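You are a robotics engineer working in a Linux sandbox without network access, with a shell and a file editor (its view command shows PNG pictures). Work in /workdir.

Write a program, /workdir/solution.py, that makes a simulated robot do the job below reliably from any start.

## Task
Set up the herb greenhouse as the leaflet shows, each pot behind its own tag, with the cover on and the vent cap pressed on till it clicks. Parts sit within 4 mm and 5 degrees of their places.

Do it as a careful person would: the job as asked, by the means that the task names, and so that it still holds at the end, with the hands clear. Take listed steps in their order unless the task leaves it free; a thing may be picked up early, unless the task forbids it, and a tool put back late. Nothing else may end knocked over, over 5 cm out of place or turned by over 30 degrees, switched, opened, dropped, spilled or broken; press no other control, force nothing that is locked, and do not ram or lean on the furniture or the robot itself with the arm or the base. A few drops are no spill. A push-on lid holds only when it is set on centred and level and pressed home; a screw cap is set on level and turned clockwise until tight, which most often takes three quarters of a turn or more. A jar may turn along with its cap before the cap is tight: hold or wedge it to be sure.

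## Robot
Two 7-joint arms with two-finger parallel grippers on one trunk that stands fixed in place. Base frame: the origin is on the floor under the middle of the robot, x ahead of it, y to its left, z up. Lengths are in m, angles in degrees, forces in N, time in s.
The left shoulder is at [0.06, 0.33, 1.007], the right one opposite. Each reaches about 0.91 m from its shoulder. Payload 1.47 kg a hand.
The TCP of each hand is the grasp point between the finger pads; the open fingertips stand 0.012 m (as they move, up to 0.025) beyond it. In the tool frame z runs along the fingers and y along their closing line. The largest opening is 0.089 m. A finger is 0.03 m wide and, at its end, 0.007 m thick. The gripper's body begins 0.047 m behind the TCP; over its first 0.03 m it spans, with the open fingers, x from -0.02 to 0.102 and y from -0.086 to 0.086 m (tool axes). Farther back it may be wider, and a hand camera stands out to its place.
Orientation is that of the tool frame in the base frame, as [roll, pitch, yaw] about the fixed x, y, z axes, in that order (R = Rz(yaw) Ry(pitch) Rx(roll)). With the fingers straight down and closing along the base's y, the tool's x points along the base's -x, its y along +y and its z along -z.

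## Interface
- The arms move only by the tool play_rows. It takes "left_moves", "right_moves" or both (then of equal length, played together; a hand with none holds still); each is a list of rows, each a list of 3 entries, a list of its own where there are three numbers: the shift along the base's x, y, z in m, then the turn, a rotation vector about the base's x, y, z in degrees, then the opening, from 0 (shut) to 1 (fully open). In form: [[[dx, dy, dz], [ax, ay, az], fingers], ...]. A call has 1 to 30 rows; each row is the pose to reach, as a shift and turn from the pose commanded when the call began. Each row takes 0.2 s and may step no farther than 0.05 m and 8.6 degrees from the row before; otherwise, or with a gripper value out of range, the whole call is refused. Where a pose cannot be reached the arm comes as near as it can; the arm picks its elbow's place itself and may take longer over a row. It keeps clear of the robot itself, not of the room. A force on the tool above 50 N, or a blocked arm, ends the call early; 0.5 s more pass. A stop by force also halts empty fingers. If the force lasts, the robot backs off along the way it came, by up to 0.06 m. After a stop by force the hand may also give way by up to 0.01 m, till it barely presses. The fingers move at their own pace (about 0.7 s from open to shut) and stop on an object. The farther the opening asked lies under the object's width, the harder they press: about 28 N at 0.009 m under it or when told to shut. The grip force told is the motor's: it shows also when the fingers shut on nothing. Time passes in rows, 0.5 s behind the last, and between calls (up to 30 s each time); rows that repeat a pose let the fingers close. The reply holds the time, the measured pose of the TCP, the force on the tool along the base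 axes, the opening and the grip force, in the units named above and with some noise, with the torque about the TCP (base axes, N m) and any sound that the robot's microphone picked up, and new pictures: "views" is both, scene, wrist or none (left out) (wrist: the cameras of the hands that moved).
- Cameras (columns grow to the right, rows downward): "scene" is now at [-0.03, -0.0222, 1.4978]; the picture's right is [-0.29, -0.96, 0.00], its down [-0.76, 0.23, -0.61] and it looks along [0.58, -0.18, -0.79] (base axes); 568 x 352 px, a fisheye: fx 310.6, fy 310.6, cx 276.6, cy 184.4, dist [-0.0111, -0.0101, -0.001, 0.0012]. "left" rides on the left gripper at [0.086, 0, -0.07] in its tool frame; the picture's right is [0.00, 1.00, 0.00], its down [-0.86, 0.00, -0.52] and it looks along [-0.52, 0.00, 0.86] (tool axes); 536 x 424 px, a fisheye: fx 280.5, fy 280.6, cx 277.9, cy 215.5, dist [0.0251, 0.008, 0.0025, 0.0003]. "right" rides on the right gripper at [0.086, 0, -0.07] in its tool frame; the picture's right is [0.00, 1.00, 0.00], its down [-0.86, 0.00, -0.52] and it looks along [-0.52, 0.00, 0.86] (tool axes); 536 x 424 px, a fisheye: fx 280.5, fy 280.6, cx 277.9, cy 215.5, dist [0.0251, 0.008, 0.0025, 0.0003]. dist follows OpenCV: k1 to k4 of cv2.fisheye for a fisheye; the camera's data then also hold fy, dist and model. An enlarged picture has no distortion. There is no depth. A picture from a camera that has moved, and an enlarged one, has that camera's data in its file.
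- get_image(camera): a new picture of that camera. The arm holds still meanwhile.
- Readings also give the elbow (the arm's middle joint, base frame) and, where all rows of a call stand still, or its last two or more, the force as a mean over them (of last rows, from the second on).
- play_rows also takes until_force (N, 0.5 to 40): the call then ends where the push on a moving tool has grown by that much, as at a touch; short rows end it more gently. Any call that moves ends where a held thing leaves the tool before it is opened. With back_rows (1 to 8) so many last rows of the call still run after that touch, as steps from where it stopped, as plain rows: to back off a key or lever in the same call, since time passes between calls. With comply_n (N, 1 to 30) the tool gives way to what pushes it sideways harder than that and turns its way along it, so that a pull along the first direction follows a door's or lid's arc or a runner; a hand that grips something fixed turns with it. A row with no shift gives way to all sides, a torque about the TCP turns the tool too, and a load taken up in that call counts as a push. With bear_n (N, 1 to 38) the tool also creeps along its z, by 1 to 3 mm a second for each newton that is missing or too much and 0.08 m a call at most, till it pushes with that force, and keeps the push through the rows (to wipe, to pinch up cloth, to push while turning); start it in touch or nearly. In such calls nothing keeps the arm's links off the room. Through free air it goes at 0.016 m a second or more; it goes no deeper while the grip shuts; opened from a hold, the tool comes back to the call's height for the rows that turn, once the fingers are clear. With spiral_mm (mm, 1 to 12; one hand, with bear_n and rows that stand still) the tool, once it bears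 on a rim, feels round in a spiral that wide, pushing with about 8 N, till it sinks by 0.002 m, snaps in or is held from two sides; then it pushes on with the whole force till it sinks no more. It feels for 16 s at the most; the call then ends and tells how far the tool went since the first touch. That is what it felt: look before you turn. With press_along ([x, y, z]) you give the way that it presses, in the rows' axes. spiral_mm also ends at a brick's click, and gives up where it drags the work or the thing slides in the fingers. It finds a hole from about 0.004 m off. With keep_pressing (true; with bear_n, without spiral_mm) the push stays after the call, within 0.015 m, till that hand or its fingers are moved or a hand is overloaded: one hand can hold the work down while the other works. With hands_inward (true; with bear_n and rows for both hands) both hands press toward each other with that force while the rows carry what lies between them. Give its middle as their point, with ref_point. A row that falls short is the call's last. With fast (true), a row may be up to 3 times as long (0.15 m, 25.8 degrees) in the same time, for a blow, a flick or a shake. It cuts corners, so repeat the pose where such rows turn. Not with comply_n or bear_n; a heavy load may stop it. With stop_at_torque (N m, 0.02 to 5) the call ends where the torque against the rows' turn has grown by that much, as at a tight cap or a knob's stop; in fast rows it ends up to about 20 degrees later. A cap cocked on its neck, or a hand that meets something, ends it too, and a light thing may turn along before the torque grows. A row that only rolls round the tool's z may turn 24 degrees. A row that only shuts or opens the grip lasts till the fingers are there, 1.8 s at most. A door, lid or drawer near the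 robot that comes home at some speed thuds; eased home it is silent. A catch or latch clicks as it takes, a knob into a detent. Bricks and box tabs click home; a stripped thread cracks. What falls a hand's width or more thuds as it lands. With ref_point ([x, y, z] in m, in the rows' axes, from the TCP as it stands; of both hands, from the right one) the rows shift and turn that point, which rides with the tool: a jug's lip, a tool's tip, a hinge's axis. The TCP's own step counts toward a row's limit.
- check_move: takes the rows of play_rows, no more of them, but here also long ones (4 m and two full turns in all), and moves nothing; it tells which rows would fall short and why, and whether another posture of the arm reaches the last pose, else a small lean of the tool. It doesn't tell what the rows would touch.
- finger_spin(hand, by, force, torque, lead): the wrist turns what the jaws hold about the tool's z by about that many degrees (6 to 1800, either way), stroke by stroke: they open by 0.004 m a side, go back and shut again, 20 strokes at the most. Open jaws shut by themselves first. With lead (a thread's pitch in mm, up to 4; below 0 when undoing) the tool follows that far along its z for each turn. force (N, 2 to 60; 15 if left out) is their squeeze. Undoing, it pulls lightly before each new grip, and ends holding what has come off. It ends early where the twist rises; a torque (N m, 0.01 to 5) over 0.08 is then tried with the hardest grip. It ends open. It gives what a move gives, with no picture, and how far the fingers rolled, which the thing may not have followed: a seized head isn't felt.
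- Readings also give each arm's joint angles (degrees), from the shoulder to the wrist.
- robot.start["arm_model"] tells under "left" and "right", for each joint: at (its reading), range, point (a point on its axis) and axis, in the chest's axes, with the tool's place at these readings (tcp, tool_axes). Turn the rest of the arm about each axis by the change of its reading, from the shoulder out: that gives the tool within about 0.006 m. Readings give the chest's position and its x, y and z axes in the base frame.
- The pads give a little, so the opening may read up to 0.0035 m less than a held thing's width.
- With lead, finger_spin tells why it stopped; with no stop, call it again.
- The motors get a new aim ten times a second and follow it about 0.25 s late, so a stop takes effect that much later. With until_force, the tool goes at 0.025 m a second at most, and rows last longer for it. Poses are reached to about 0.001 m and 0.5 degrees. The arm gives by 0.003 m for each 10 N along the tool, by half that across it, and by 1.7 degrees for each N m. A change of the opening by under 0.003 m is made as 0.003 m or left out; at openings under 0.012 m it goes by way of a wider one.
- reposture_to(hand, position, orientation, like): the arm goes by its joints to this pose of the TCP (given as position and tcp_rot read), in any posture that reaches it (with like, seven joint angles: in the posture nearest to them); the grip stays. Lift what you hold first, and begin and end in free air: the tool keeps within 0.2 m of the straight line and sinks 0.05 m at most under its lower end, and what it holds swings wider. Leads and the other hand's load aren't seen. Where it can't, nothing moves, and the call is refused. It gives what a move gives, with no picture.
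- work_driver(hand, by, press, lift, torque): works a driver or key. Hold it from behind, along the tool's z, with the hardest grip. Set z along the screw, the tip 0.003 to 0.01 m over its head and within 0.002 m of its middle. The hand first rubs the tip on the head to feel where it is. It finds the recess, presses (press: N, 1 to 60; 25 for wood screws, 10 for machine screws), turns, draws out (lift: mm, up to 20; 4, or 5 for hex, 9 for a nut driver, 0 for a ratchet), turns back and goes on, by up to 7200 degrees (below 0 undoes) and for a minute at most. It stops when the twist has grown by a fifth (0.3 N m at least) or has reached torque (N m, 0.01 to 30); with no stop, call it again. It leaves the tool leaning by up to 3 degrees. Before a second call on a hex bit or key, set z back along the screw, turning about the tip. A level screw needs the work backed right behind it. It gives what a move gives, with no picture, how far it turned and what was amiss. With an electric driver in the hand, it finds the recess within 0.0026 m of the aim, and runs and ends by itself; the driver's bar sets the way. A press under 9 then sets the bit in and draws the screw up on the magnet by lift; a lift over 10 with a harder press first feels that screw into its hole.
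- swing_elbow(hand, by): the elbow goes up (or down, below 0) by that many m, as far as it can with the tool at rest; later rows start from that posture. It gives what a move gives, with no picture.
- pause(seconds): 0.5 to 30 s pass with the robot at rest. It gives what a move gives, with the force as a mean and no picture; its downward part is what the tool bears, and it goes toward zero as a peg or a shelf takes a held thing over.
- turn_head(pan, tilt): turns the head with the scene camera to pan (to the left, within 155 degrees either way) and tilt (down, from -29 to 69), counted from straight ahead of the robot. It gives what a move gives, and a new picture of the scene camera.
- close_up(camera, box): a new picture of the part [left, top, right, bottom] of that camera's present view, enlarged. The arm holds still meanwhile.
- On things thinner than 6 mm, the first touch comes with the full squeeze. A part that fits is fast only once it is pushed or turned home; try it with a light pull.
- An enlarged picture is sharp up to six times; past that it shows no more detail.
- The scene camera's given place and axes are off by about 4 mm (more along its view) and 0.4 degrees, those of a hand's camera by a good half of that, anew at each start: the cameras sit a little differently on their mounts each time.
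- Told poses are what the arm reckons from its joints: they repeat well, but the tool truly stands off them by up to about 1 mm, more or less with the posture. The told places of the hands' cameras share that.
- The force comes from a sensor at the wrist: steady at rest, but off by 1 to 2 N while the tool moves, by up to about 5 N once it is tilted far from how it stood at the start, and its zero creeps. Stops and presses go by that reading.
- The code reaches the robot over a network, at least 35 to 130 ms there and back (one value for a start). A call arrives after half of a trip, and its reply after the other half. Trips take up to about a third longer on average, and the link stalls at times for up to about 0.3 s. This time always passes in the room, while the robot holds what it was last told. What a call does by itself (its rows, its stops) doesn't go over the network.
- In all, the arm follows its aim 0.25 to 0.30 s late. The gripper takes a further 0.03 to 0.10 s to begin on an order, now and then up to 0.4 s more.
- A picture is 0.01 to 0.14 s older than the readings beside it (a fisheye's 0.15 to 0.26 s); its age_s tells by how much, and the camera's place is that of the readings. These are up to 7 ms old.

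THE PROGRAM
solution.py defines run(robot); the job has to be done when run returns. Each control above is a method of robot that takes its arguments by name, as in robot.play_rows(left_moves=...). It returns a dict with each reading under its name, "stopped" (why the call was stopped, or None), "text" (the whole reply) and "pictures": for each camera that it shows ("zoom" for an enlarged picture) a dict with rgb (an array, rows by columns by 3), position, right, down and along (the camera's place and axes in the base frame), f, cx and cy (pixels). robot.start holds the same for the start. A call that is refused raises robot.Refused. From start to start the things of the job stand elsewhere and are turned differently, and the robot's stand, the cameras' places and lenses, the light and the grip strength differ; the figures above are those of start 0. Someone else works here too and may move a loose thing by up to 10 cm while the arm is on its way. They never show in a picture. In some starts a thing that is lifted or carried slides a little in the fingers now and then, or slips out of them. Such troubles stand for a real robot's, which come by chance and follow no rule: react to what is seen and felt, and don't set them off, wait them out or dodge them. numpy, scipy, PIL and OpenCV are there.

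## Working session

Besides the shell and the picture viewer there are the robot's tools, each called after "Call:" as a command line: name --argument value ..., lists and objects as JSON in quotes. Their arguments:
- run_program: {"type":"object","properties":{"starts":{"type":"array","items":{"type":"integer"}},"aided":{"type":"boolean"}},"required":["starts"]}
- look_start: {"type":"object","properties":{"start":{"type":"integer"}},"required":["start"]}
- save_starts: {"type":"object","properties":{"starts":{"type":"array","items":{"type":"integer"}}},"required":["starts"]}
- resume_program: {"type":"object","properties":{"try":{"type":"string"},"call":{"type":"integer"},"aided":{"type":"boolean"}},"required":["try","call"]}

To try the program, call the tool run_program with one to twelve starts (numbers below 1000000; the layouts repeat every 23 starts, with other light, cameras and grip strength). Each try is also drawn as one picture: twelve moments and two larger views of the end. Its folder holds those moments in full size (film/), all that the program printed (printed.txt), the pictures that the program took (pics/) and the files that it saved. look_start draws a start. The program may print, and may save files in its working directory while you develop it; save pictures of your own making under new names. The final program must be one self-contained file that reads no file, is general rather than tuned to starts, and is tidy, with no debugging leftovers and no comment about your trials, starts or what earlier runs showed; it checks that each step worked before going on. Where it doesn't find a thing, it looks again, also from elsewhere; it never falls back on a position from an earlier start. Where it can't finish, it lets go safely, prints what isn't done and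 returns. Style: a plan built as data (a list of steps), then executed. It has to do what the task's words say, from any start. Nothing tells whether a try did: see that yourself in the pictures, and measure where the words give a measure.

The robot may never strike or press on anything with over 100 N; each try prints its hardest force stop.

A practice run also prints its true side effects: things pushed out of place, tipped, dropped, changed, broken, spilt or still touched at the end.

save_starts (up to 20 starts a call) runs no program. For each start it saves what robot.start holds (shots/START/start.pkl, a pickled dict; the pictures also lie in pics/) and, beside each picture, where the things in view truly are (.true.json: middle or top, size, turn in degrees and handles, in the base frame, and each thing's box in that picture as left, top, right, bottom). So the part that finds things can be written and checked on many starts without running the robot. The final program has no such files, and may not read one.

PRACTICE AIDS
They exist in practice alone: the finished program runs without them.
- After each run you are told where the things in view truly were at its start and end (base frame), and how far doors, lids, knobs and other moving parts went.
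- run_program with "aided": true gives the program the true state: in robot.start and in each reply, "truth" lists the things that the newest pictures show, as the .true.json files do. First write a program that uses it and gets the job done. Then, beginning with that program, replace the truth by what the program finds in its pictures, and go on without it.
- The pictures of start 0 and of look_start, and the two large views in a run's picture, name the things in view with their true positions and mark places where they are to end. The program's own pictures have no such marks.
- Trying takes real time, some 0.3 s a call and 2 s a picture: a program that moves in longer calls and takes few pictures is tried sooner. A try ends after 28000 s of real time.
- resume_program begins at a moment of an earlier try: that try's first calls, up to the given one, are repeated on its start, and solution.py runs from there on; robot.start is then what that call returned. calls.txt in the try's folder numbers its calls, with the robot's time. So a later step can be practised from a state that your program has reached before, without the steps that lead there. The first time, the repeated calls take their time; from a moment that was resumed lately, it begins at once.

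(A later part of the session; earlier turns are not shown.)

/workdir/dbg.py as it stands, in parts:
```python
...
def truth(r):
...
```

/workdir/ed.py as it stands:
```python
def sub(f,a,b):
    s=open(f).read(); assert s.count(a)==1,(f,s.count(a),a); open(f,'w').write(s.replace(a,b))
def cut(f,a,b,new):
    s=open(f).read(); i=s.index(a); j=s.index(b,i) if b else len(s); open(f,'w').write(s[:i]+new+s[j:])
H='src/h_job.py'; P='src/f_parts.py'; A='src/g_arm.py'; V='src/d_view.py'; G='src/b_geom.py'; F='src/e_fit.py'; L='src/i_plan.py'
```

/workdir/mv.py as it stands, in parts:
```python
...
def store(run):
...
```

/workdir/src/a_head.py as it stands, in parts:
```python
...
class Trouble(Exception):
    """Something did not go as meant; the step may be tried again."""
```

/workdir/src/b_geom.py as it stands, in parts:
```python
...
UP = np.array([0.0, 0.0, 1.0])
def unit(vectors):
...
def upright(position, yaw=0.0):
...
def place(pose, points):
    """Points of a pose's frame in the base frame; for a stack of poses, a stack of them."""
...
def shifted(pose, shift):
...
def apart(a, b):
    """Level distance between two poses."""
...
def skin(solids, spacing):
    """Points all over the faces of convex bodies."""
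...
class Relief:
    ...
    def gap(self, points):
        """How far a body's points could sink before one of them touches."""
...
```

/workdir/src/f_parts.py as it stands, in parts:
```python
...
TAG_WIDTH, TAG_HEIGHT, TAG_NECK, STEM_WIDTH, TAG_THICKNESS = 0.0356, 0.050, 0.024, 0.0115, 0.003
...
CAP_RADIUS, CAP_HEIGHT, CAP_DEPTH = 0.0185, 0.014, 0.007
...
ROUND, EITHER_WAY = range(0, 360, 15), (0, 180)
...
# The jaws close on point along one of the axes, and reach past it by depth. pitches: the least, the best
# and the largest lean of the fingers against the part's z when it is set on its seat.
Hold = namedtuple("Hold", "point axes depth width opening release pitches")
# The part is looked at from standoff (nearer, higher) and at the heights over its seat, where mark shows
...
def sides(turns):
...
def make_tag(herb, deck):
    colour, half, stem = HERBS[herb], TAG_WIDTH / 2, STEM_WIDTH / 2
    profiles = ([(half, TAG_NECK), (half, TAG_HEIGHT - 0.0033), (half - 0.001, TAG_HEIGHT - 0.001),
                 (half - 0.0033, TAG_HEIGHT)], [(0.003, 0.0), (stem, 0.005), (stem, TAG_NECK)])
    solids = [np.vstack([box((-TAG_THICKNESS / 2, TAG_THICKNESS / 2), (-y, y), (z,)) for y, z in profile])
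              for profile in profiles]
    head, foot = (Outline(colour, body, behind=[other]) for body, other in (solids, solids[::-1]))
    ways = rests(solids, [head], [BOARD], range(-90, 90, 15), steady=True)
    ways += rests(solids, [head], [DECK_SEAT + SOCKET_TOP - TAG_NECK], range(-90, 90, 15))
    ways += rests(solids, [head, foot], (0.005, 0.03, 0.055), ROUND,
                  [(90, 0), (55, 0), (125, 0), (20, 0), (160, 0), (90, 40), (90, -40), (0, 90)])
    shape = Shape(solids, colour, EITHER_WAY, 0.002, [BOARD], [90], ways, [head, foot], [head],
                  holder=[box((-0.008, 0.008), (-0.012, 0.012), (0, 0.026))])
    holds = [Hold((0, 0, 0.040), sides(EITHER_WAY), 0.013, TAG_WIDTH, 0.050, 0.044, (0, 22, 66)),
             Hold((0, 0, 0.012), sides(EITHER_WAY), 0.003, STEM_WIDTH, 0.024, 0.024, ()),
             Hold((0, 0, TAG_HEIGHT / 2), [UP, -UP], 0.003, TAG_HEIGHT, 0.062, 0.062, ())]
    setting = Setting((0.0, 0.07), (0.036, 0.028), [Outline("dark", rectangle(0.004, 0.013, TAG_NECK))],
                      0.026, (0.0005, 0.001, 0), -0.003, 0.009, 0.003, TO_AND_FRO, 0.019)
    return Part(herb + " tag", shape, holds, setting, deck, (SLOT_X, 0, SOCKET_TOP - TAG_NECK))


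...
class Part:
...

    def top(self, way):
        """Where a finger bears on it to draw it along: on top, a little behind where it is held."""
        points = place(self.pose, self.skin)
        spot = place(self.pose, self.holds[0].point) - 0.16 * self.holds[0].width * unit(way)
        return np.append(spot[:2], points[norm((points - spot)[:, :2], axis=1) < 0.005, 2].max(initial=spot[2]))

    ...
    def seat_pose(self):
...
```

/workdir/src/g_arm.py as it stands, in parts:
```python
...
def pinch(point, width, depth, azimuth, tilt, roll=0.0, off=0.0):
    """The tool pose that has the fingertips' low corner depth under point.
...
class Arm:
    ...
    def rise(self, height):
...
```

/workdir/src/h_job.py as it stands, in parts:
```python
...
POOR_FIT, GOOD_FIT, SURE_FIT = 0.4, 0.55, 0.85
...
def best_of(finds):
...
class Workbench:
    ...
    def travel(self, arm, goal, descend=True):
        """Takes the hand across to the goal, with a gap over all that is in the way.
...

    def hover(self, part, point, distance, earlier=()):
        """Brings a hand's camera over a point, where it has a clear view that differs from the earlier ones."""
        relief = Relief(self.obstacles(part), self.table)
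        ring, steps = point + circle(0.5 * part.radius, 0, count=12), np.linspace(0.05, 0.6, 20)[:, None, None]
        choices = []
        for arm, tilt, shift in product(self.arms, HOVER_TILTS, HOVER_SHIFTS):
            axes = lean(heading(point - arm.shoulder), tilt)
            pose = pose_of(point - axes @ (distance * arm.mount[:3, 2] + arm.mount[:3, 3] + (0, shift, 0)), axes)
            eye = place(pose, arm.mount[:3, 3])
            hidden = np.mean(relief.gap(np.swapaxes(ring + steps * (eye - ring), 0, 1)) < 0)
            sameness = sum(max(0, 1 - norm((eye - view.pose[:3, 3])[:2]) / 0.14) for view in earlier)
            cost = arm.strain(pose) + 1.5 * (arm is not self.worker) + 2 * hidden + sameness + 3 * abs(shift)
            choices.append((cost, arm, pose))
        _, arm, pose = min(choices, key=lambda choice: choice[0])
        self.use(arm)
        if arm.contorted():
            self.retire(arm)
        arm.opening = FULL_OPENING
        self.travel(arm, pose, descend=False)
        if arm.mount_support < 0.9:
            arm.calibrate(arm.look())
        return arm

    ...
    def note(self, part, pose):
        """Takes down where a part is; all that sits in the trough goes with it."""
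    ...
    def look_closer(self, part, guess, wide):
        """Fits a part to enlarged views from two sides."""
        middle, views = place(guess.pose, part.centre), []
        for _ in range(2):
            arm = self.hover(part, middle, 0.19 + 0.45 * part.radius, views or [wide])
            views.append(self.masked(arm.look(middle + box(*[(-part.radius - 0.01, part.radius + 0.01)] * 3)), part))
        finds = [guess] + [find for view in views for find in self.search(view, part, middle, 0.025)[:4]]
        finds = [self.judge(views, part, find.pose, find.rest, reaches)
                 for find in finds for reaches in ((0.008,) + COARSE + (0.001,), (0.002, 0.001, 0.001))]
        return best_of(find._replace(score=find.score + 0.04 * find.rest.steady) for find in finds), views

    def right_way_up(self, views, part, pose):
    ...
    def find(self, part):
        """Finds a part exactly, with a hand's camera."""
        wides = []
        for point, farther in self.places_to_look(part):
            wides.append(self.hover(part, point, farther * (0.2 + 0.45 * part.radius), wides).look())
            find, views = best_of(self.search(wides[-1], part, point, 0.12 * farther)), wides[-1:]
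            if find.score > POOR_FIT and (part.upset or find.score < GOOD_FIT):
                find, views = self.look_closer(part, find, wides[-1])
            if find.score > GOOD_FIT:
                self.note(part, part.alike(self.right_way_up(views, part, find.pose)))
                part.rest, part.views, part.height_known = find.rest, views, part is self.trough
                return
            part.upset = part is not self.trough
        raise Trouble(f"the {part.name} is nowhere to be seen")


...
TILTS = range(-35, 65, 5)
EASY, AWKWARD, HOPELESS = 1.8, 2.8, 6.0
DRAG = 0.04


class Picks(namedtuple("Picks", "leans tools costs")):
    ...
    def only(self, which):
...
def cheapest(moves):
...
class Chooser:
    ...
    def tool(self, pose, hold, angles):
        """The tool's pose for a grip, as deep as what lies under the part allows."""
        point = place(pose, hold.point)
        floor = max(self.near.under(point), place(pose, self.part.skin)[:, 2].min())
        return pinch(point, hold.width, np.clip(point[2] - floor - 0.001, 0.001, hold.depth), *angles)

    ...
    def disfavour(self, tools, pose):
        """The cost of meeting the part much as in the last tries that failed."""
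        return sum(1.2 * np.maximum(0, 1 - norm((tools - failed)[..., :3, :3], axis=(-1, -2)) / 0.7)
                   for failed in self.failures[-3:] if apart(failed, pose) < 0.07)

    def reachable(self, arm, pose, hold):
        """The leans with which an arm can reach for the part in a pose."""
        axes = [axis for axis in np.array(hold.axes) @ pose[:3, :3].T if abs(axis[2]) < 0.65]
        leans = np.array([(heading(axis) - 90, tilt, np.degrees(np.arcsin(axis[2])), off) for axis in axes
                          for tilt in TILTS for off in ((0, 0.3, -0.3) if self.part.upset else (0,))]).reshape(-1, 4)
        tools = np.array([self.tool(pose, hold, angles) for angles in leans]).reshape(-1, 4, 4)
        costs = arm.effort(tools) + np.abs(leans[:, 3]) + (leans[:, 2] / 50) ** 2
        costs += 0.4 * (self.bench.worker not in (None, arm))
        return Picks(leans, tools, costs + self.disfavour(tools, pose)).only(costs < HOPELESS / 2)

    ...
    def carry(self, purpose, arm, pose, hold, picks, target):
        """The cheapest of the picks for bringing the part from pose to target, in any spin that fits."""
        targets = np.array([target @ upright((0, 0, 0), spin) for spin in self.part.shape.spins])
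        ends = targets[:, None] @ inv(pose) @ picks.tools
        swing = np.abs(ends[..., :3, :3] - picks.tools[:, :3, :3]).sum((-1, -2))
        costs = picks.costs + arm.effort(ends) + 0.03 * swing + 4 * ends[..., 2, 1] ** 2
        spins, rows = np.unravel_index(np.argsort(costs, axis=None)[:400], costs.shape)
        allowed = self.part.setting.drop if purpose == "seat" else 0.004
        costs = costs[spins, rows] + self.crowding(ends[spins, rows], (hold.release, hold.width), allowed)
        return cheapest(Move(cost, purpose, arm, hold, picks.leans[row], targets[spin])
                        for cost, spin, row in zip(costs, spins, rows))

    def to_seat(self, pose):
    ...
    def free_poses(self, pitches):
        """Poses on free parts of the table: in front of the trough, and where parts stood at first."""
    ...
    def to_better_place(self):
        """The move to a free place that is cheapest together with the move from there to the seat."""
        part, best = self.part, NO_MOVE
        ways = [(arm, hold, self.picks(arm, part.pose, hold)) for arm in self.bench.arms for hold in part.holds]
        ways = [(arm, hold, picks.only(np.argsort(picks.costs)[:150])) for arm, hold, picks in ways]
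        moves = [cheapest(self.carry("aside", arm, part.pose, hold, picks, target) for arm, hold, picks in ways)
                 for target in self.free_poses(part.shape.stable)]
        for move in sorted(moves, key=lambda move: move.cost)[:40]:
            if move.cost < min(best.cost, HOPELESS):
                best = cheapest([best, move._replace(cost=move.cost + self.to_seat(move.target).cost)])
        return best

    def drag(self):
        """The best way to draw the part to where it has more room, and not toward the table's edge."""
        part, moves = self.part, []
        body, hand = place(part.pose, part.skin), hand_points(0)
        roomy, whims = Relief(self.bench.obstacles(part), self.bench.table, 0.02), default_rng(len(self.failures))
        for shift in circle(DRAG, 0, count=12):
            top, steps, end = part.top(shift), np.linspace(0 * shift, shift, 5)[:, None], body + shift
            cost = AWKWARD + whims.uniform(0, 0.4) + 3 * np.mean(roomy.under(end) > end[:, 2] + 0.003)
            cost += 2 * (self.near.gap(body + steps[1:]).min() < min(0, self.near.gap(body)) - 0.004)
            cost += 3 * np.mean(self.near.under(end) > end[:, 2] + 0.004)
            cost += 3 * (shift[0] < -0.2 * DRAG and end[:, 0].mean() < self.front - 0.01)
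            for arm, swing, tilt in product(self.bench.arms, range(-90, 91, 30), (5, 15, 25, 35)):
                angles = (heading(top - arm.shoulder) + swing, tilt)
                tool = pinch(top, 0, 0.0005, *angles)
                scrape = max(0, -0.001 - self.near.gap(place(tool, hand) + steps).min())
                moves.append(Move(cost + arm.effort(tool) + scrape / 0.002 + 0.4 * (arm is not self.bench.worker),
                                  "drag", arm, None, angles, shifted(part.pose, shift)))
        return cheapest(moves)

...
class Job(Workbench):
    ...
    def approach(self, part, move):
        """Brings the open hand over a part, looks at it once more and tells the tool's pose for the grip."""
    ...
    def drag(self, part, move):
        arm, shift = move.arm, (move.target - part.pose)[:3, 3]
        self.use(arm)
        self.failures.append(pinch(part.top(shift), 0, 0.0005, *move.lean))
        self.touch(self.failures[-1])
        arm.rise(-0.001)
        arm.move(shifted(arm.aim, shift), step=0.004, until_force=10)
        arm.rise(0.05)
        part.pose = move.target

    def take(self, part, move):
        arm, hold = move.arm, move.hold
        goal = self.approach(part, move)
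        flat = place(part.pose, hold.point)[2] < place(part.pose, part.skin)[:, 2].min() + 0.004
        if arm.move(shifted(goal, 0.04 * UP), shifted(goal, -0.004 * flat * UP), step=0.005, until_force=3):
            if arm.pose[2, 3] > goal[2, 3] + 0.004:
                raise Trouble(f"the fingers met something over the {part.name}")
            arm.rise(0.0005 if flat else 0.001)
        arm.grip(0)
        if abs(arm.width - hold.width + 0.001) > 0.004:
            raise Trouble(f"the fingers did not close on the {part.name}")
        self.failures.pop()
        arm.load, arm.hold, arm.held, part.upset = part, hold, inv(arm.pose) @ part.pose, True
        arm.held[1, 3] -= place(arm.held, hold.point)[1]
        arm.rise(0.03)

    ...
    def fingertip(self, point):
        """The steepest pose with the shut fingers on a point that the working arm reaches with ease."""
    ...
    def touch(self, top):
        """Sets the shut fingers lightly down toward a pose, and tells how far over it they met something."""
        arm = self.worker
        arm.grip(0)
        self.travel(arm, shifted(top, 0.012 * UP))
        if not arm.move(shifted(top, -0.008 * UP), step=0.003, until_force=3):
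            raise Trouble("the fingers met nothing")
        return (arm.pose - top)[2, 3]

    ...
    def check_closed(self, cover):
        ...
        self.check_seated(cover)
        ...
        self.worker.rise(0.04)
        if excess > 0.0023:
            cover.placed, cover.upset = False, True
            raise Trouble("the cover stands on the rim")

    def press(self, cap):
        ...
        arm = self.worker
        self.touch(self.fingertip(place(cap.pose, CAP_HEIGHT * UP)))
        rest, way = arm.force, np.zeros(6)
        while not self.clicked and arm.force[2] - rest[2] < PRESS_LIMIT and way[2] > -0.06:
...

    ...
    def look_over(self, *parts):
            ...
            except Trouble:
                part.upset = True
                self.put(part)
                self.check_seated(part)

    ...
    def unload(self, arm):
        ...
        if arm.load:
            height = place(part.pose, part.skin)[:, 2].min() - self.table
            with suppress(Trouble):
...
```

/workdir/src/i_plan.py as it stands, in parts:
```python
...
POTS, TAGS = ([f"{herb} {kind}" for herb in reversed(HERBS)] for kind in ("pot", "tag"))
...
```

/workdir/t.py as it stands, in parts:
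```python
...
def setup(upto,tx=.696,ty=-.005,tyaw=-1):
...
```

```bash
cd /workdir; cp -r src old/src7; cat > e.py <<'EOF'
from ed import *
sub(P,'''# and the largest lean of the fingers against the part's z when it is set on its seat.
Hold = namedtuple("Hold", "point axes depth width opening release pitches")''','''# and the largest lean of the fingers against the part's z when it is set on its seat. askew: how far it
# is turned about its z when it is let go, to topple into the pose that is meant.
Hold = namedtuple("Hold", "point axes depth width opening release pitches askew", defaults=[(), (0,)])''')
sub(P,'''             Hold((0, 0, 0.012), sides(EITHER_WAY), 0.003, STEM_WIDTH, 0.024, 0.024, ()),
             Hold((0, 0, TAG_HEIGHT / 2), [UP, -UP], 0.003, TAG_HEIGHT, 0.062, 0.062, ())]''','''             Hold((0, 0, 0.012), sides(EITHER_WAY), 0.003, STEM_WIDTH, 0.024, 0.024),
             Hold((0, 0, TAG_HEIGHT / 2), [UP, -UP], 0.003, TAG_HEIGHT, 0.062, 0.062),
             Hold((0, 0, 0.041), sides((90, 270)), 0.002, TAG_THICKNESS, 0.024, 0.04, askew=(70, -70))]''')
sub(H,'''        targets = np.array([target @ upright((0, 0, 0), spin) for spin in self.part.shape.spins])
''','''        targets = np.array([target @ upright((0, 0, 0), sum(spins)) for spins in product(self.part.shape.spins, hold.askew)])
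        targets[:, 2, 3] += self.part.lowest(target) - self.part.lowest(targets)
''')
sub(P,'    def top(','''    def lowest(self, pose):
        return place(pose, self.skin)[..., 2].min(-1)

    def top(''')
sub(H,'place(pose, self.part.skin)[:, 2].min())','self.part.lowest(pose))')
sub(H,'place(part.pose, part.skin)[:, 2].min() + 0.004','part.lowest(part.pose) + 0.004')
sub(H,'place(part.pose, part.skin)[:, 2].min() - self.table','part.lowest(part.pose) - self.table')
cut(H,'        moves = [cheapest(self.carry("aside", arm, part.pose, hold, picks, target) for arm','        return best\n','''        moves = [(cheapest(self.carry("aside", arm, part.pose, hold, picks, target) for arm, hold, picks in ways), target)
                 for target in self.free_poses(part.shape.stable)]
        for move, target in sorted(moves, key=lambda pair: pair[0].cost)[:40]:
            if move.cost < min(best.cost, HOPELESS):
                best = cheapest([best, move._replace(cost=move.cost + self.to_seat(target).cost)])
''')
sub(H,'EASY, AWKWARD, HOPELESS = 1.8, 2.8, 6.0','EASY, AWKWARD, HOPELESS = 1.8, 4.2, 7.0')
sub(H,'.only(costs < HOPELESS / 2)','.only(costs < OUT_OF_REACH)')
sub(H,'DRAG = 0.04\n','OUT_OF_REACH, DRAG = 3.0, 0.04\n')
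sub(H,'''        return sum(1.2 * np.maximum(0, 1 - norm((tools - failed)[..., :3, :3], axis=(-1, -2)) / 0.7)
                   for failed in self.failures[-3:] if apart(failed, pose) < 0.07)''','''        return sum(0.25 + np.maximum(0, 1 - norm((tools - failed)[..., :3, :3], axis=(-1, -2)) / 0.7)
                   for failed in self.failures[-5:] if apart(failed, pose) < 0.07)''')
sub(H,'cost += 2 * (self.near.gap(body + steps[1:])','cost += 4 * (self.near.gap(body + steps[1:])')
sub(H,'''        self.failures.append(pinch(part.top(shift), 0, 0.0005, *move.lean))
        self.touch(self.failures[-1])
        arm.rise(-0.001)
        arm.move(shifted(arm.aim, shift), step=0.004, until_force=10)''','''        self.failures.append(pinch(part.top(shift), 0, 0.0005, *move.lean))
        if self.touch(self.failures[-1]) > 0.006:
            raise Trouble(f"the fingers met something over the {part.name}")
        arm.rise(-0.001)
        arm.move(shifted(arm.aim, shift), step=0.004, until_force=3.5)''')
sub(H,'''        self.travel(arm, shifted(top, 0.012 * UP))
        if not arm.move(shifted(top, -0.008 * UP), step=0.003, until_force=3):
            raise Trouble("the fingers met nothing")
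''','''        self.travel(arm, shifted(top, 0.03 * UP), descend=False)
        if not arm.move(shifted(top, 0.008 * UP), step=0.005, until_force=3):
            arm.move(shifted(top, -0.007 * UP), step=0.003, until_force=3)
''')
sub(H,'''        if excess > 0.0023:
            cover.placed, cover.upset = False, True
            raise Trouble("the cover stands on the rim")''','''        if not -0.005 < excess < 0.0023:
            cover.placed, cover.upset = False, True
            raise Trouble("the cover does not sit down in the trough")''')
sub(H,'''        self.touch(self.fingertip(place(cap.pose, CAP_HEIGHT * UP)))
''','''        if abs(self.touch(self.fingertip(place(cap.pose, CAP_HEIGHT * UP)))) > 0.005:
            raise Trouble("the cap is not felt where it should be")
''')
# upset once a hand goes for it
sub(H,'''        goal = self.approach(part, move)
''','''        part.upset = True
        goal = self.approach(part, move)
''')
sub(H,'arm.load, arm.hold, arm.held, part.upset = part, hold, inv(arm.pose) @ part.pose, True','arm.load, arm.hold, arm.held = part, hold, inv(arm.pose) @ part.pose')
sub(H,'''            if find.score > POOR_FIT and (part.upset or find.score < GOOD_FIT):
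''','''            part.upset |= find.score < GOOD_FIT and part is not self.trough
            if find.score > POOR_FIT and (part.upset or find.score < GOOD_FIT):
''')
sub(H,'''                return
            part.upset = part is not self.trough
''','''                return
''')
sub(H,'def hover(self, part, point, distance, earlier=()):','def hover(self, part, point, distance, earlier=(), face=None):')
sub(H,'''        """Brings a hand's camera over a point, where it has a clear view that differs from the earlier ones."""''','''        """Brings a hand's camera over a point, for a clear view that differs from the earlier ones and shows a face."""''')
sub(H,'''            choices.append((cost, arm, pose))''','''            edgeways = 0 if face is None else max(0, 1.5 - 5 * abs(unit(eye - point) @ face))
            choices.append((cost + edgeways, arm, pose))''')
sub(H,'''            arm = self.hover(part, middle, 0.19 + 0.45 * part.radius, views or [wide])''','''            face = guess.pose[:3, 0] if np.ptp(part.skin[:, 0]) < 0.2 * part.radius else None
            arm = self.hover(part, middle, 0.19 + 0.45 * part.radius, views or [wide], face)''')
sub(H,'''        return best_of(find._replace(score=find.score + 0.04 * find.rest.steady) for find in finds), views''','''        return best_of(find._replace(score=find.score + 0.04 * find.rest.steady) for find in finds
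                       if part.lowest(find.pose) > self.table - 0.008), views''')
EOF
python3 e.py; cat > t4.py <<'EOF'
from t import *
for run,name,keys in (('039_start57','sage tag',(187,)),('039_start70','basil tag',(306,354)),('039_start69','basil tag',(316,)),('039_start71','basil tag',(344,368,392))):
    V,M=store(run); tr=V[12].truth['herb trough'] if 'herb trough' in V[12].truth else None
    for k in keys:
        J,p=setup('basil tag' if 0 else 'basil tag',tr['centre'][0],tr['centre'][1],tr['yaw']+90)
        for n in TAGS:
            m=[m[2] for m in M if m[0]=='search '+n and 11<m[1]<35][0]; J.note(J.parts[n],m)
        for n in TAGS:
            if n==name: break
            J.parts[n].pose=J.parts[n].seat_pose(); J.parts[n].placed=True
        p=J.parts[name]; p.upset=True; p.pose=[m[2] for m in M if m[0]=='closer '+name and m[1]==k][0]
        print(run,k,best(J,p))
EOF
python3 t4.py
```

```text
Traceback (most recent call last):
  File "/workdir/t4.py", line 12, in <module>
    print(run,k,best(J,p))
                ~~~~^^^^^
  File "/workdir/t.py", line 19, in best
    try: r=show(Chooser(J,p).best())
           ~~~~^^^^^^^^^^^^^^^^^^^^^
  File "/workdir/t.py", line 5, in show
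    def show(m): return f'{m.purpose} {m.cost:.2f} {m.arm.side[0]} w{m.hold.width:.3f} {m.lean.round(1)} -> {m.target[:3,3].round(3)} t{tilt_of(m.target):.0f}' if m.arm else 'none'
                                                                     ^^^^^^^^^^^^
AttributeError: 'NoneType' object has no attribute 'width'
```

```bash
cd /workdir && ls && wc -l src/*.py && cat t.py t4.py
```

```text
ba.py
common.py
dbg.py
dev.py
ds.py
e.py
e1.py
e10.py
e2.py
e3.py
e4.py
e5.py
e6.py
e7.py
e8.py
e9.py
ed.py
fing.py
geo.py
kin.py
lib0.py
mk.sh
mkd.sh
mont.py
mv.py
old
pd.py
pics
runs
shots
solution.py
src
st.py
start0
sv.py
t.py
t2.py
t3.py
t4.py
tc.py
tc2.py
tc3.py
tmp
tsurvey.py
zcfg.py
zdbg.py
zdrag.py
zhooks.py
zinj.py
zprobe.py
   20 src/a_head.py
  127 src/b_geom.py
  103 src/d_view.py
  130 src/e_fit.py
  255 src/f_parts.py
  191 src/g_arm.py
  703 src/h_job.py
   50 src/i_plan.py
 1579 total
from mv import *
import time
class Fake:
    start=pickle.load(open('shots/0/start.pkl','rb'))
def show(m): return f'{m.purpose} {m.cost:.2f} {m.arm.side[0]} w{m.hold.width:.3f} {m.lean.round(1)} -> {m.target[:3,3].round(3)} t{tilt_of(m.target):.0f}' if m.arm else 'none'
def setup(upto,tx=.696,ty=-.005,tyaw=-1):
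    J=Job(Fake); P=J.parts
    J.note(P['trough'],upright((tx,ty,.74),tyaw))
    for n,(x,y,z,yaw) in {'deck':(.669,-.242,.765,92),'cover':(.675,-.373,.75,92),'basil pot':(.675,.245,.75,0),'chives pot':(.765,.245,.75,0),'sage pot':(.575,.235,.75,0),'basil tag':(.766,.345,.75,0),'chives tag':(.636,.345,.75,0),'sage tag':(.701,.345,.75,0),'cap':(.575,.345,.75,0)}.items(): J.note(P[n],upright((x,y+ty,z),yaw))
    for h,y in zip(HERBS,BAYS):
        for k in('pot','tag'): P[f'{h} {k}'].seat[1,3]=y
    for n in ['deck',*POTS,*TAGS,'cover','cap']:
        if n==upto: break
        P[n].pose=P[n].seat_pose(); P[n].placed=True
    J.worker=J.arms[0]
    return J,P[upto]
def best(J,p):
    t0=time.time()
    try: r=show(Chooser(J,p).best())
    except Trouble as e: r=str(e)
    return r+f' {time.time()-t0:.1f}s'
if __name__=='__main__':
    V,M=store('024_start6'); J,p=setup('sage pot'); p.upset=True
    p.pose=[m[2] for m in M if m[0]=='closer sage pot'][0]; print('pot at wall',best(J,p))
    p.pose=shifted(p.pose,(-.03,0,0)); print('  after',best(J,p))
    J,p=setup('chives tag'); p.upset=True; p.pose=[m[2] for m in M if m[0]=='closer chives tag'][0]; print('tag on deck',best(J,p))
    J,p=setup('cap',.731,-.015,5); p.upset=True; p.pose=p.flipped(upright((.687,.141,.74))); print('cap flipped at wall',best(J,p))
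    p.pose=upright((.687,.141,.74)); print('cap at wall',best(J,p))
    p.pose=p.flipped(upright((.62,.28,.75))); print('cap flipped',best(J,p))
    m=Chooser(J,p).best(); p.pose=m.target; print('  then',best(J,p))
    V,M=store('024_start8'); J,p=setup('cap'); p.pose=upright((.687,.141,.74))
    for k in (413,415,417,419): print(k,tilt_of(J.right_way_up([V[k]],p,upright((.6868,.1405,.741)))))
    for run in ('022_start0','022_start1','023_start2','023_start3','023_start4','023_start5','023_start7','024_start6'):
        V,M=store(run)
        print(run,[round(fit([V[k]],p.flipped(q),p.shape.hollow,(0.0005, 0.0005, 0, 0, 0, 0), (0.001, 0.0007)).support,2) for l,k,q,*_ in M if l.endswith(' cap') and k>10])
    V,M=store('024_start8'); print([(k,round(fit([V[k]],p.flipped(q),p.shape.hollow,(0.0005, 0.0005, 0, 0, 0, 0), (0.001, 0.0007)).support,2)) for l,k,q,*_ in M if l.endswith(' cap') and k>10])
from t import *
for run,name,keys in (('039_start57','sage tag',(187,)),('039_start70','basil tag',(306,354)),('039_start69','basil tag',(316,)),('039_start71','basil tag',(344,368,392))):
    V,M=store(run); tr=V[12].truth['herb trough'] if 'herb trough' in V[12].truth else None
    for k in keys:
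        J,p=setup('basil tag' if 0 else 'basil tag',tr['centre'][0],tr['centre'][1],tr['yaw']+90)
        for n in TAGS:
            m=[m[2] for m in M if m[0]=='search '+n and 11<m[1]<35][0]; J.note(J.parts[n],m)
        for n in TAGS:
            if n==name: break
            J.parts[n].pose=J.parts[n].seat_pose(); J.parts[n].placed=True
        p=J.parts[name]; p.upset=True; p.pose=[m[2] for m in M if m[0]=='closer '+name and m[1]==k][0]
        print(run,k,best(J,p))
```

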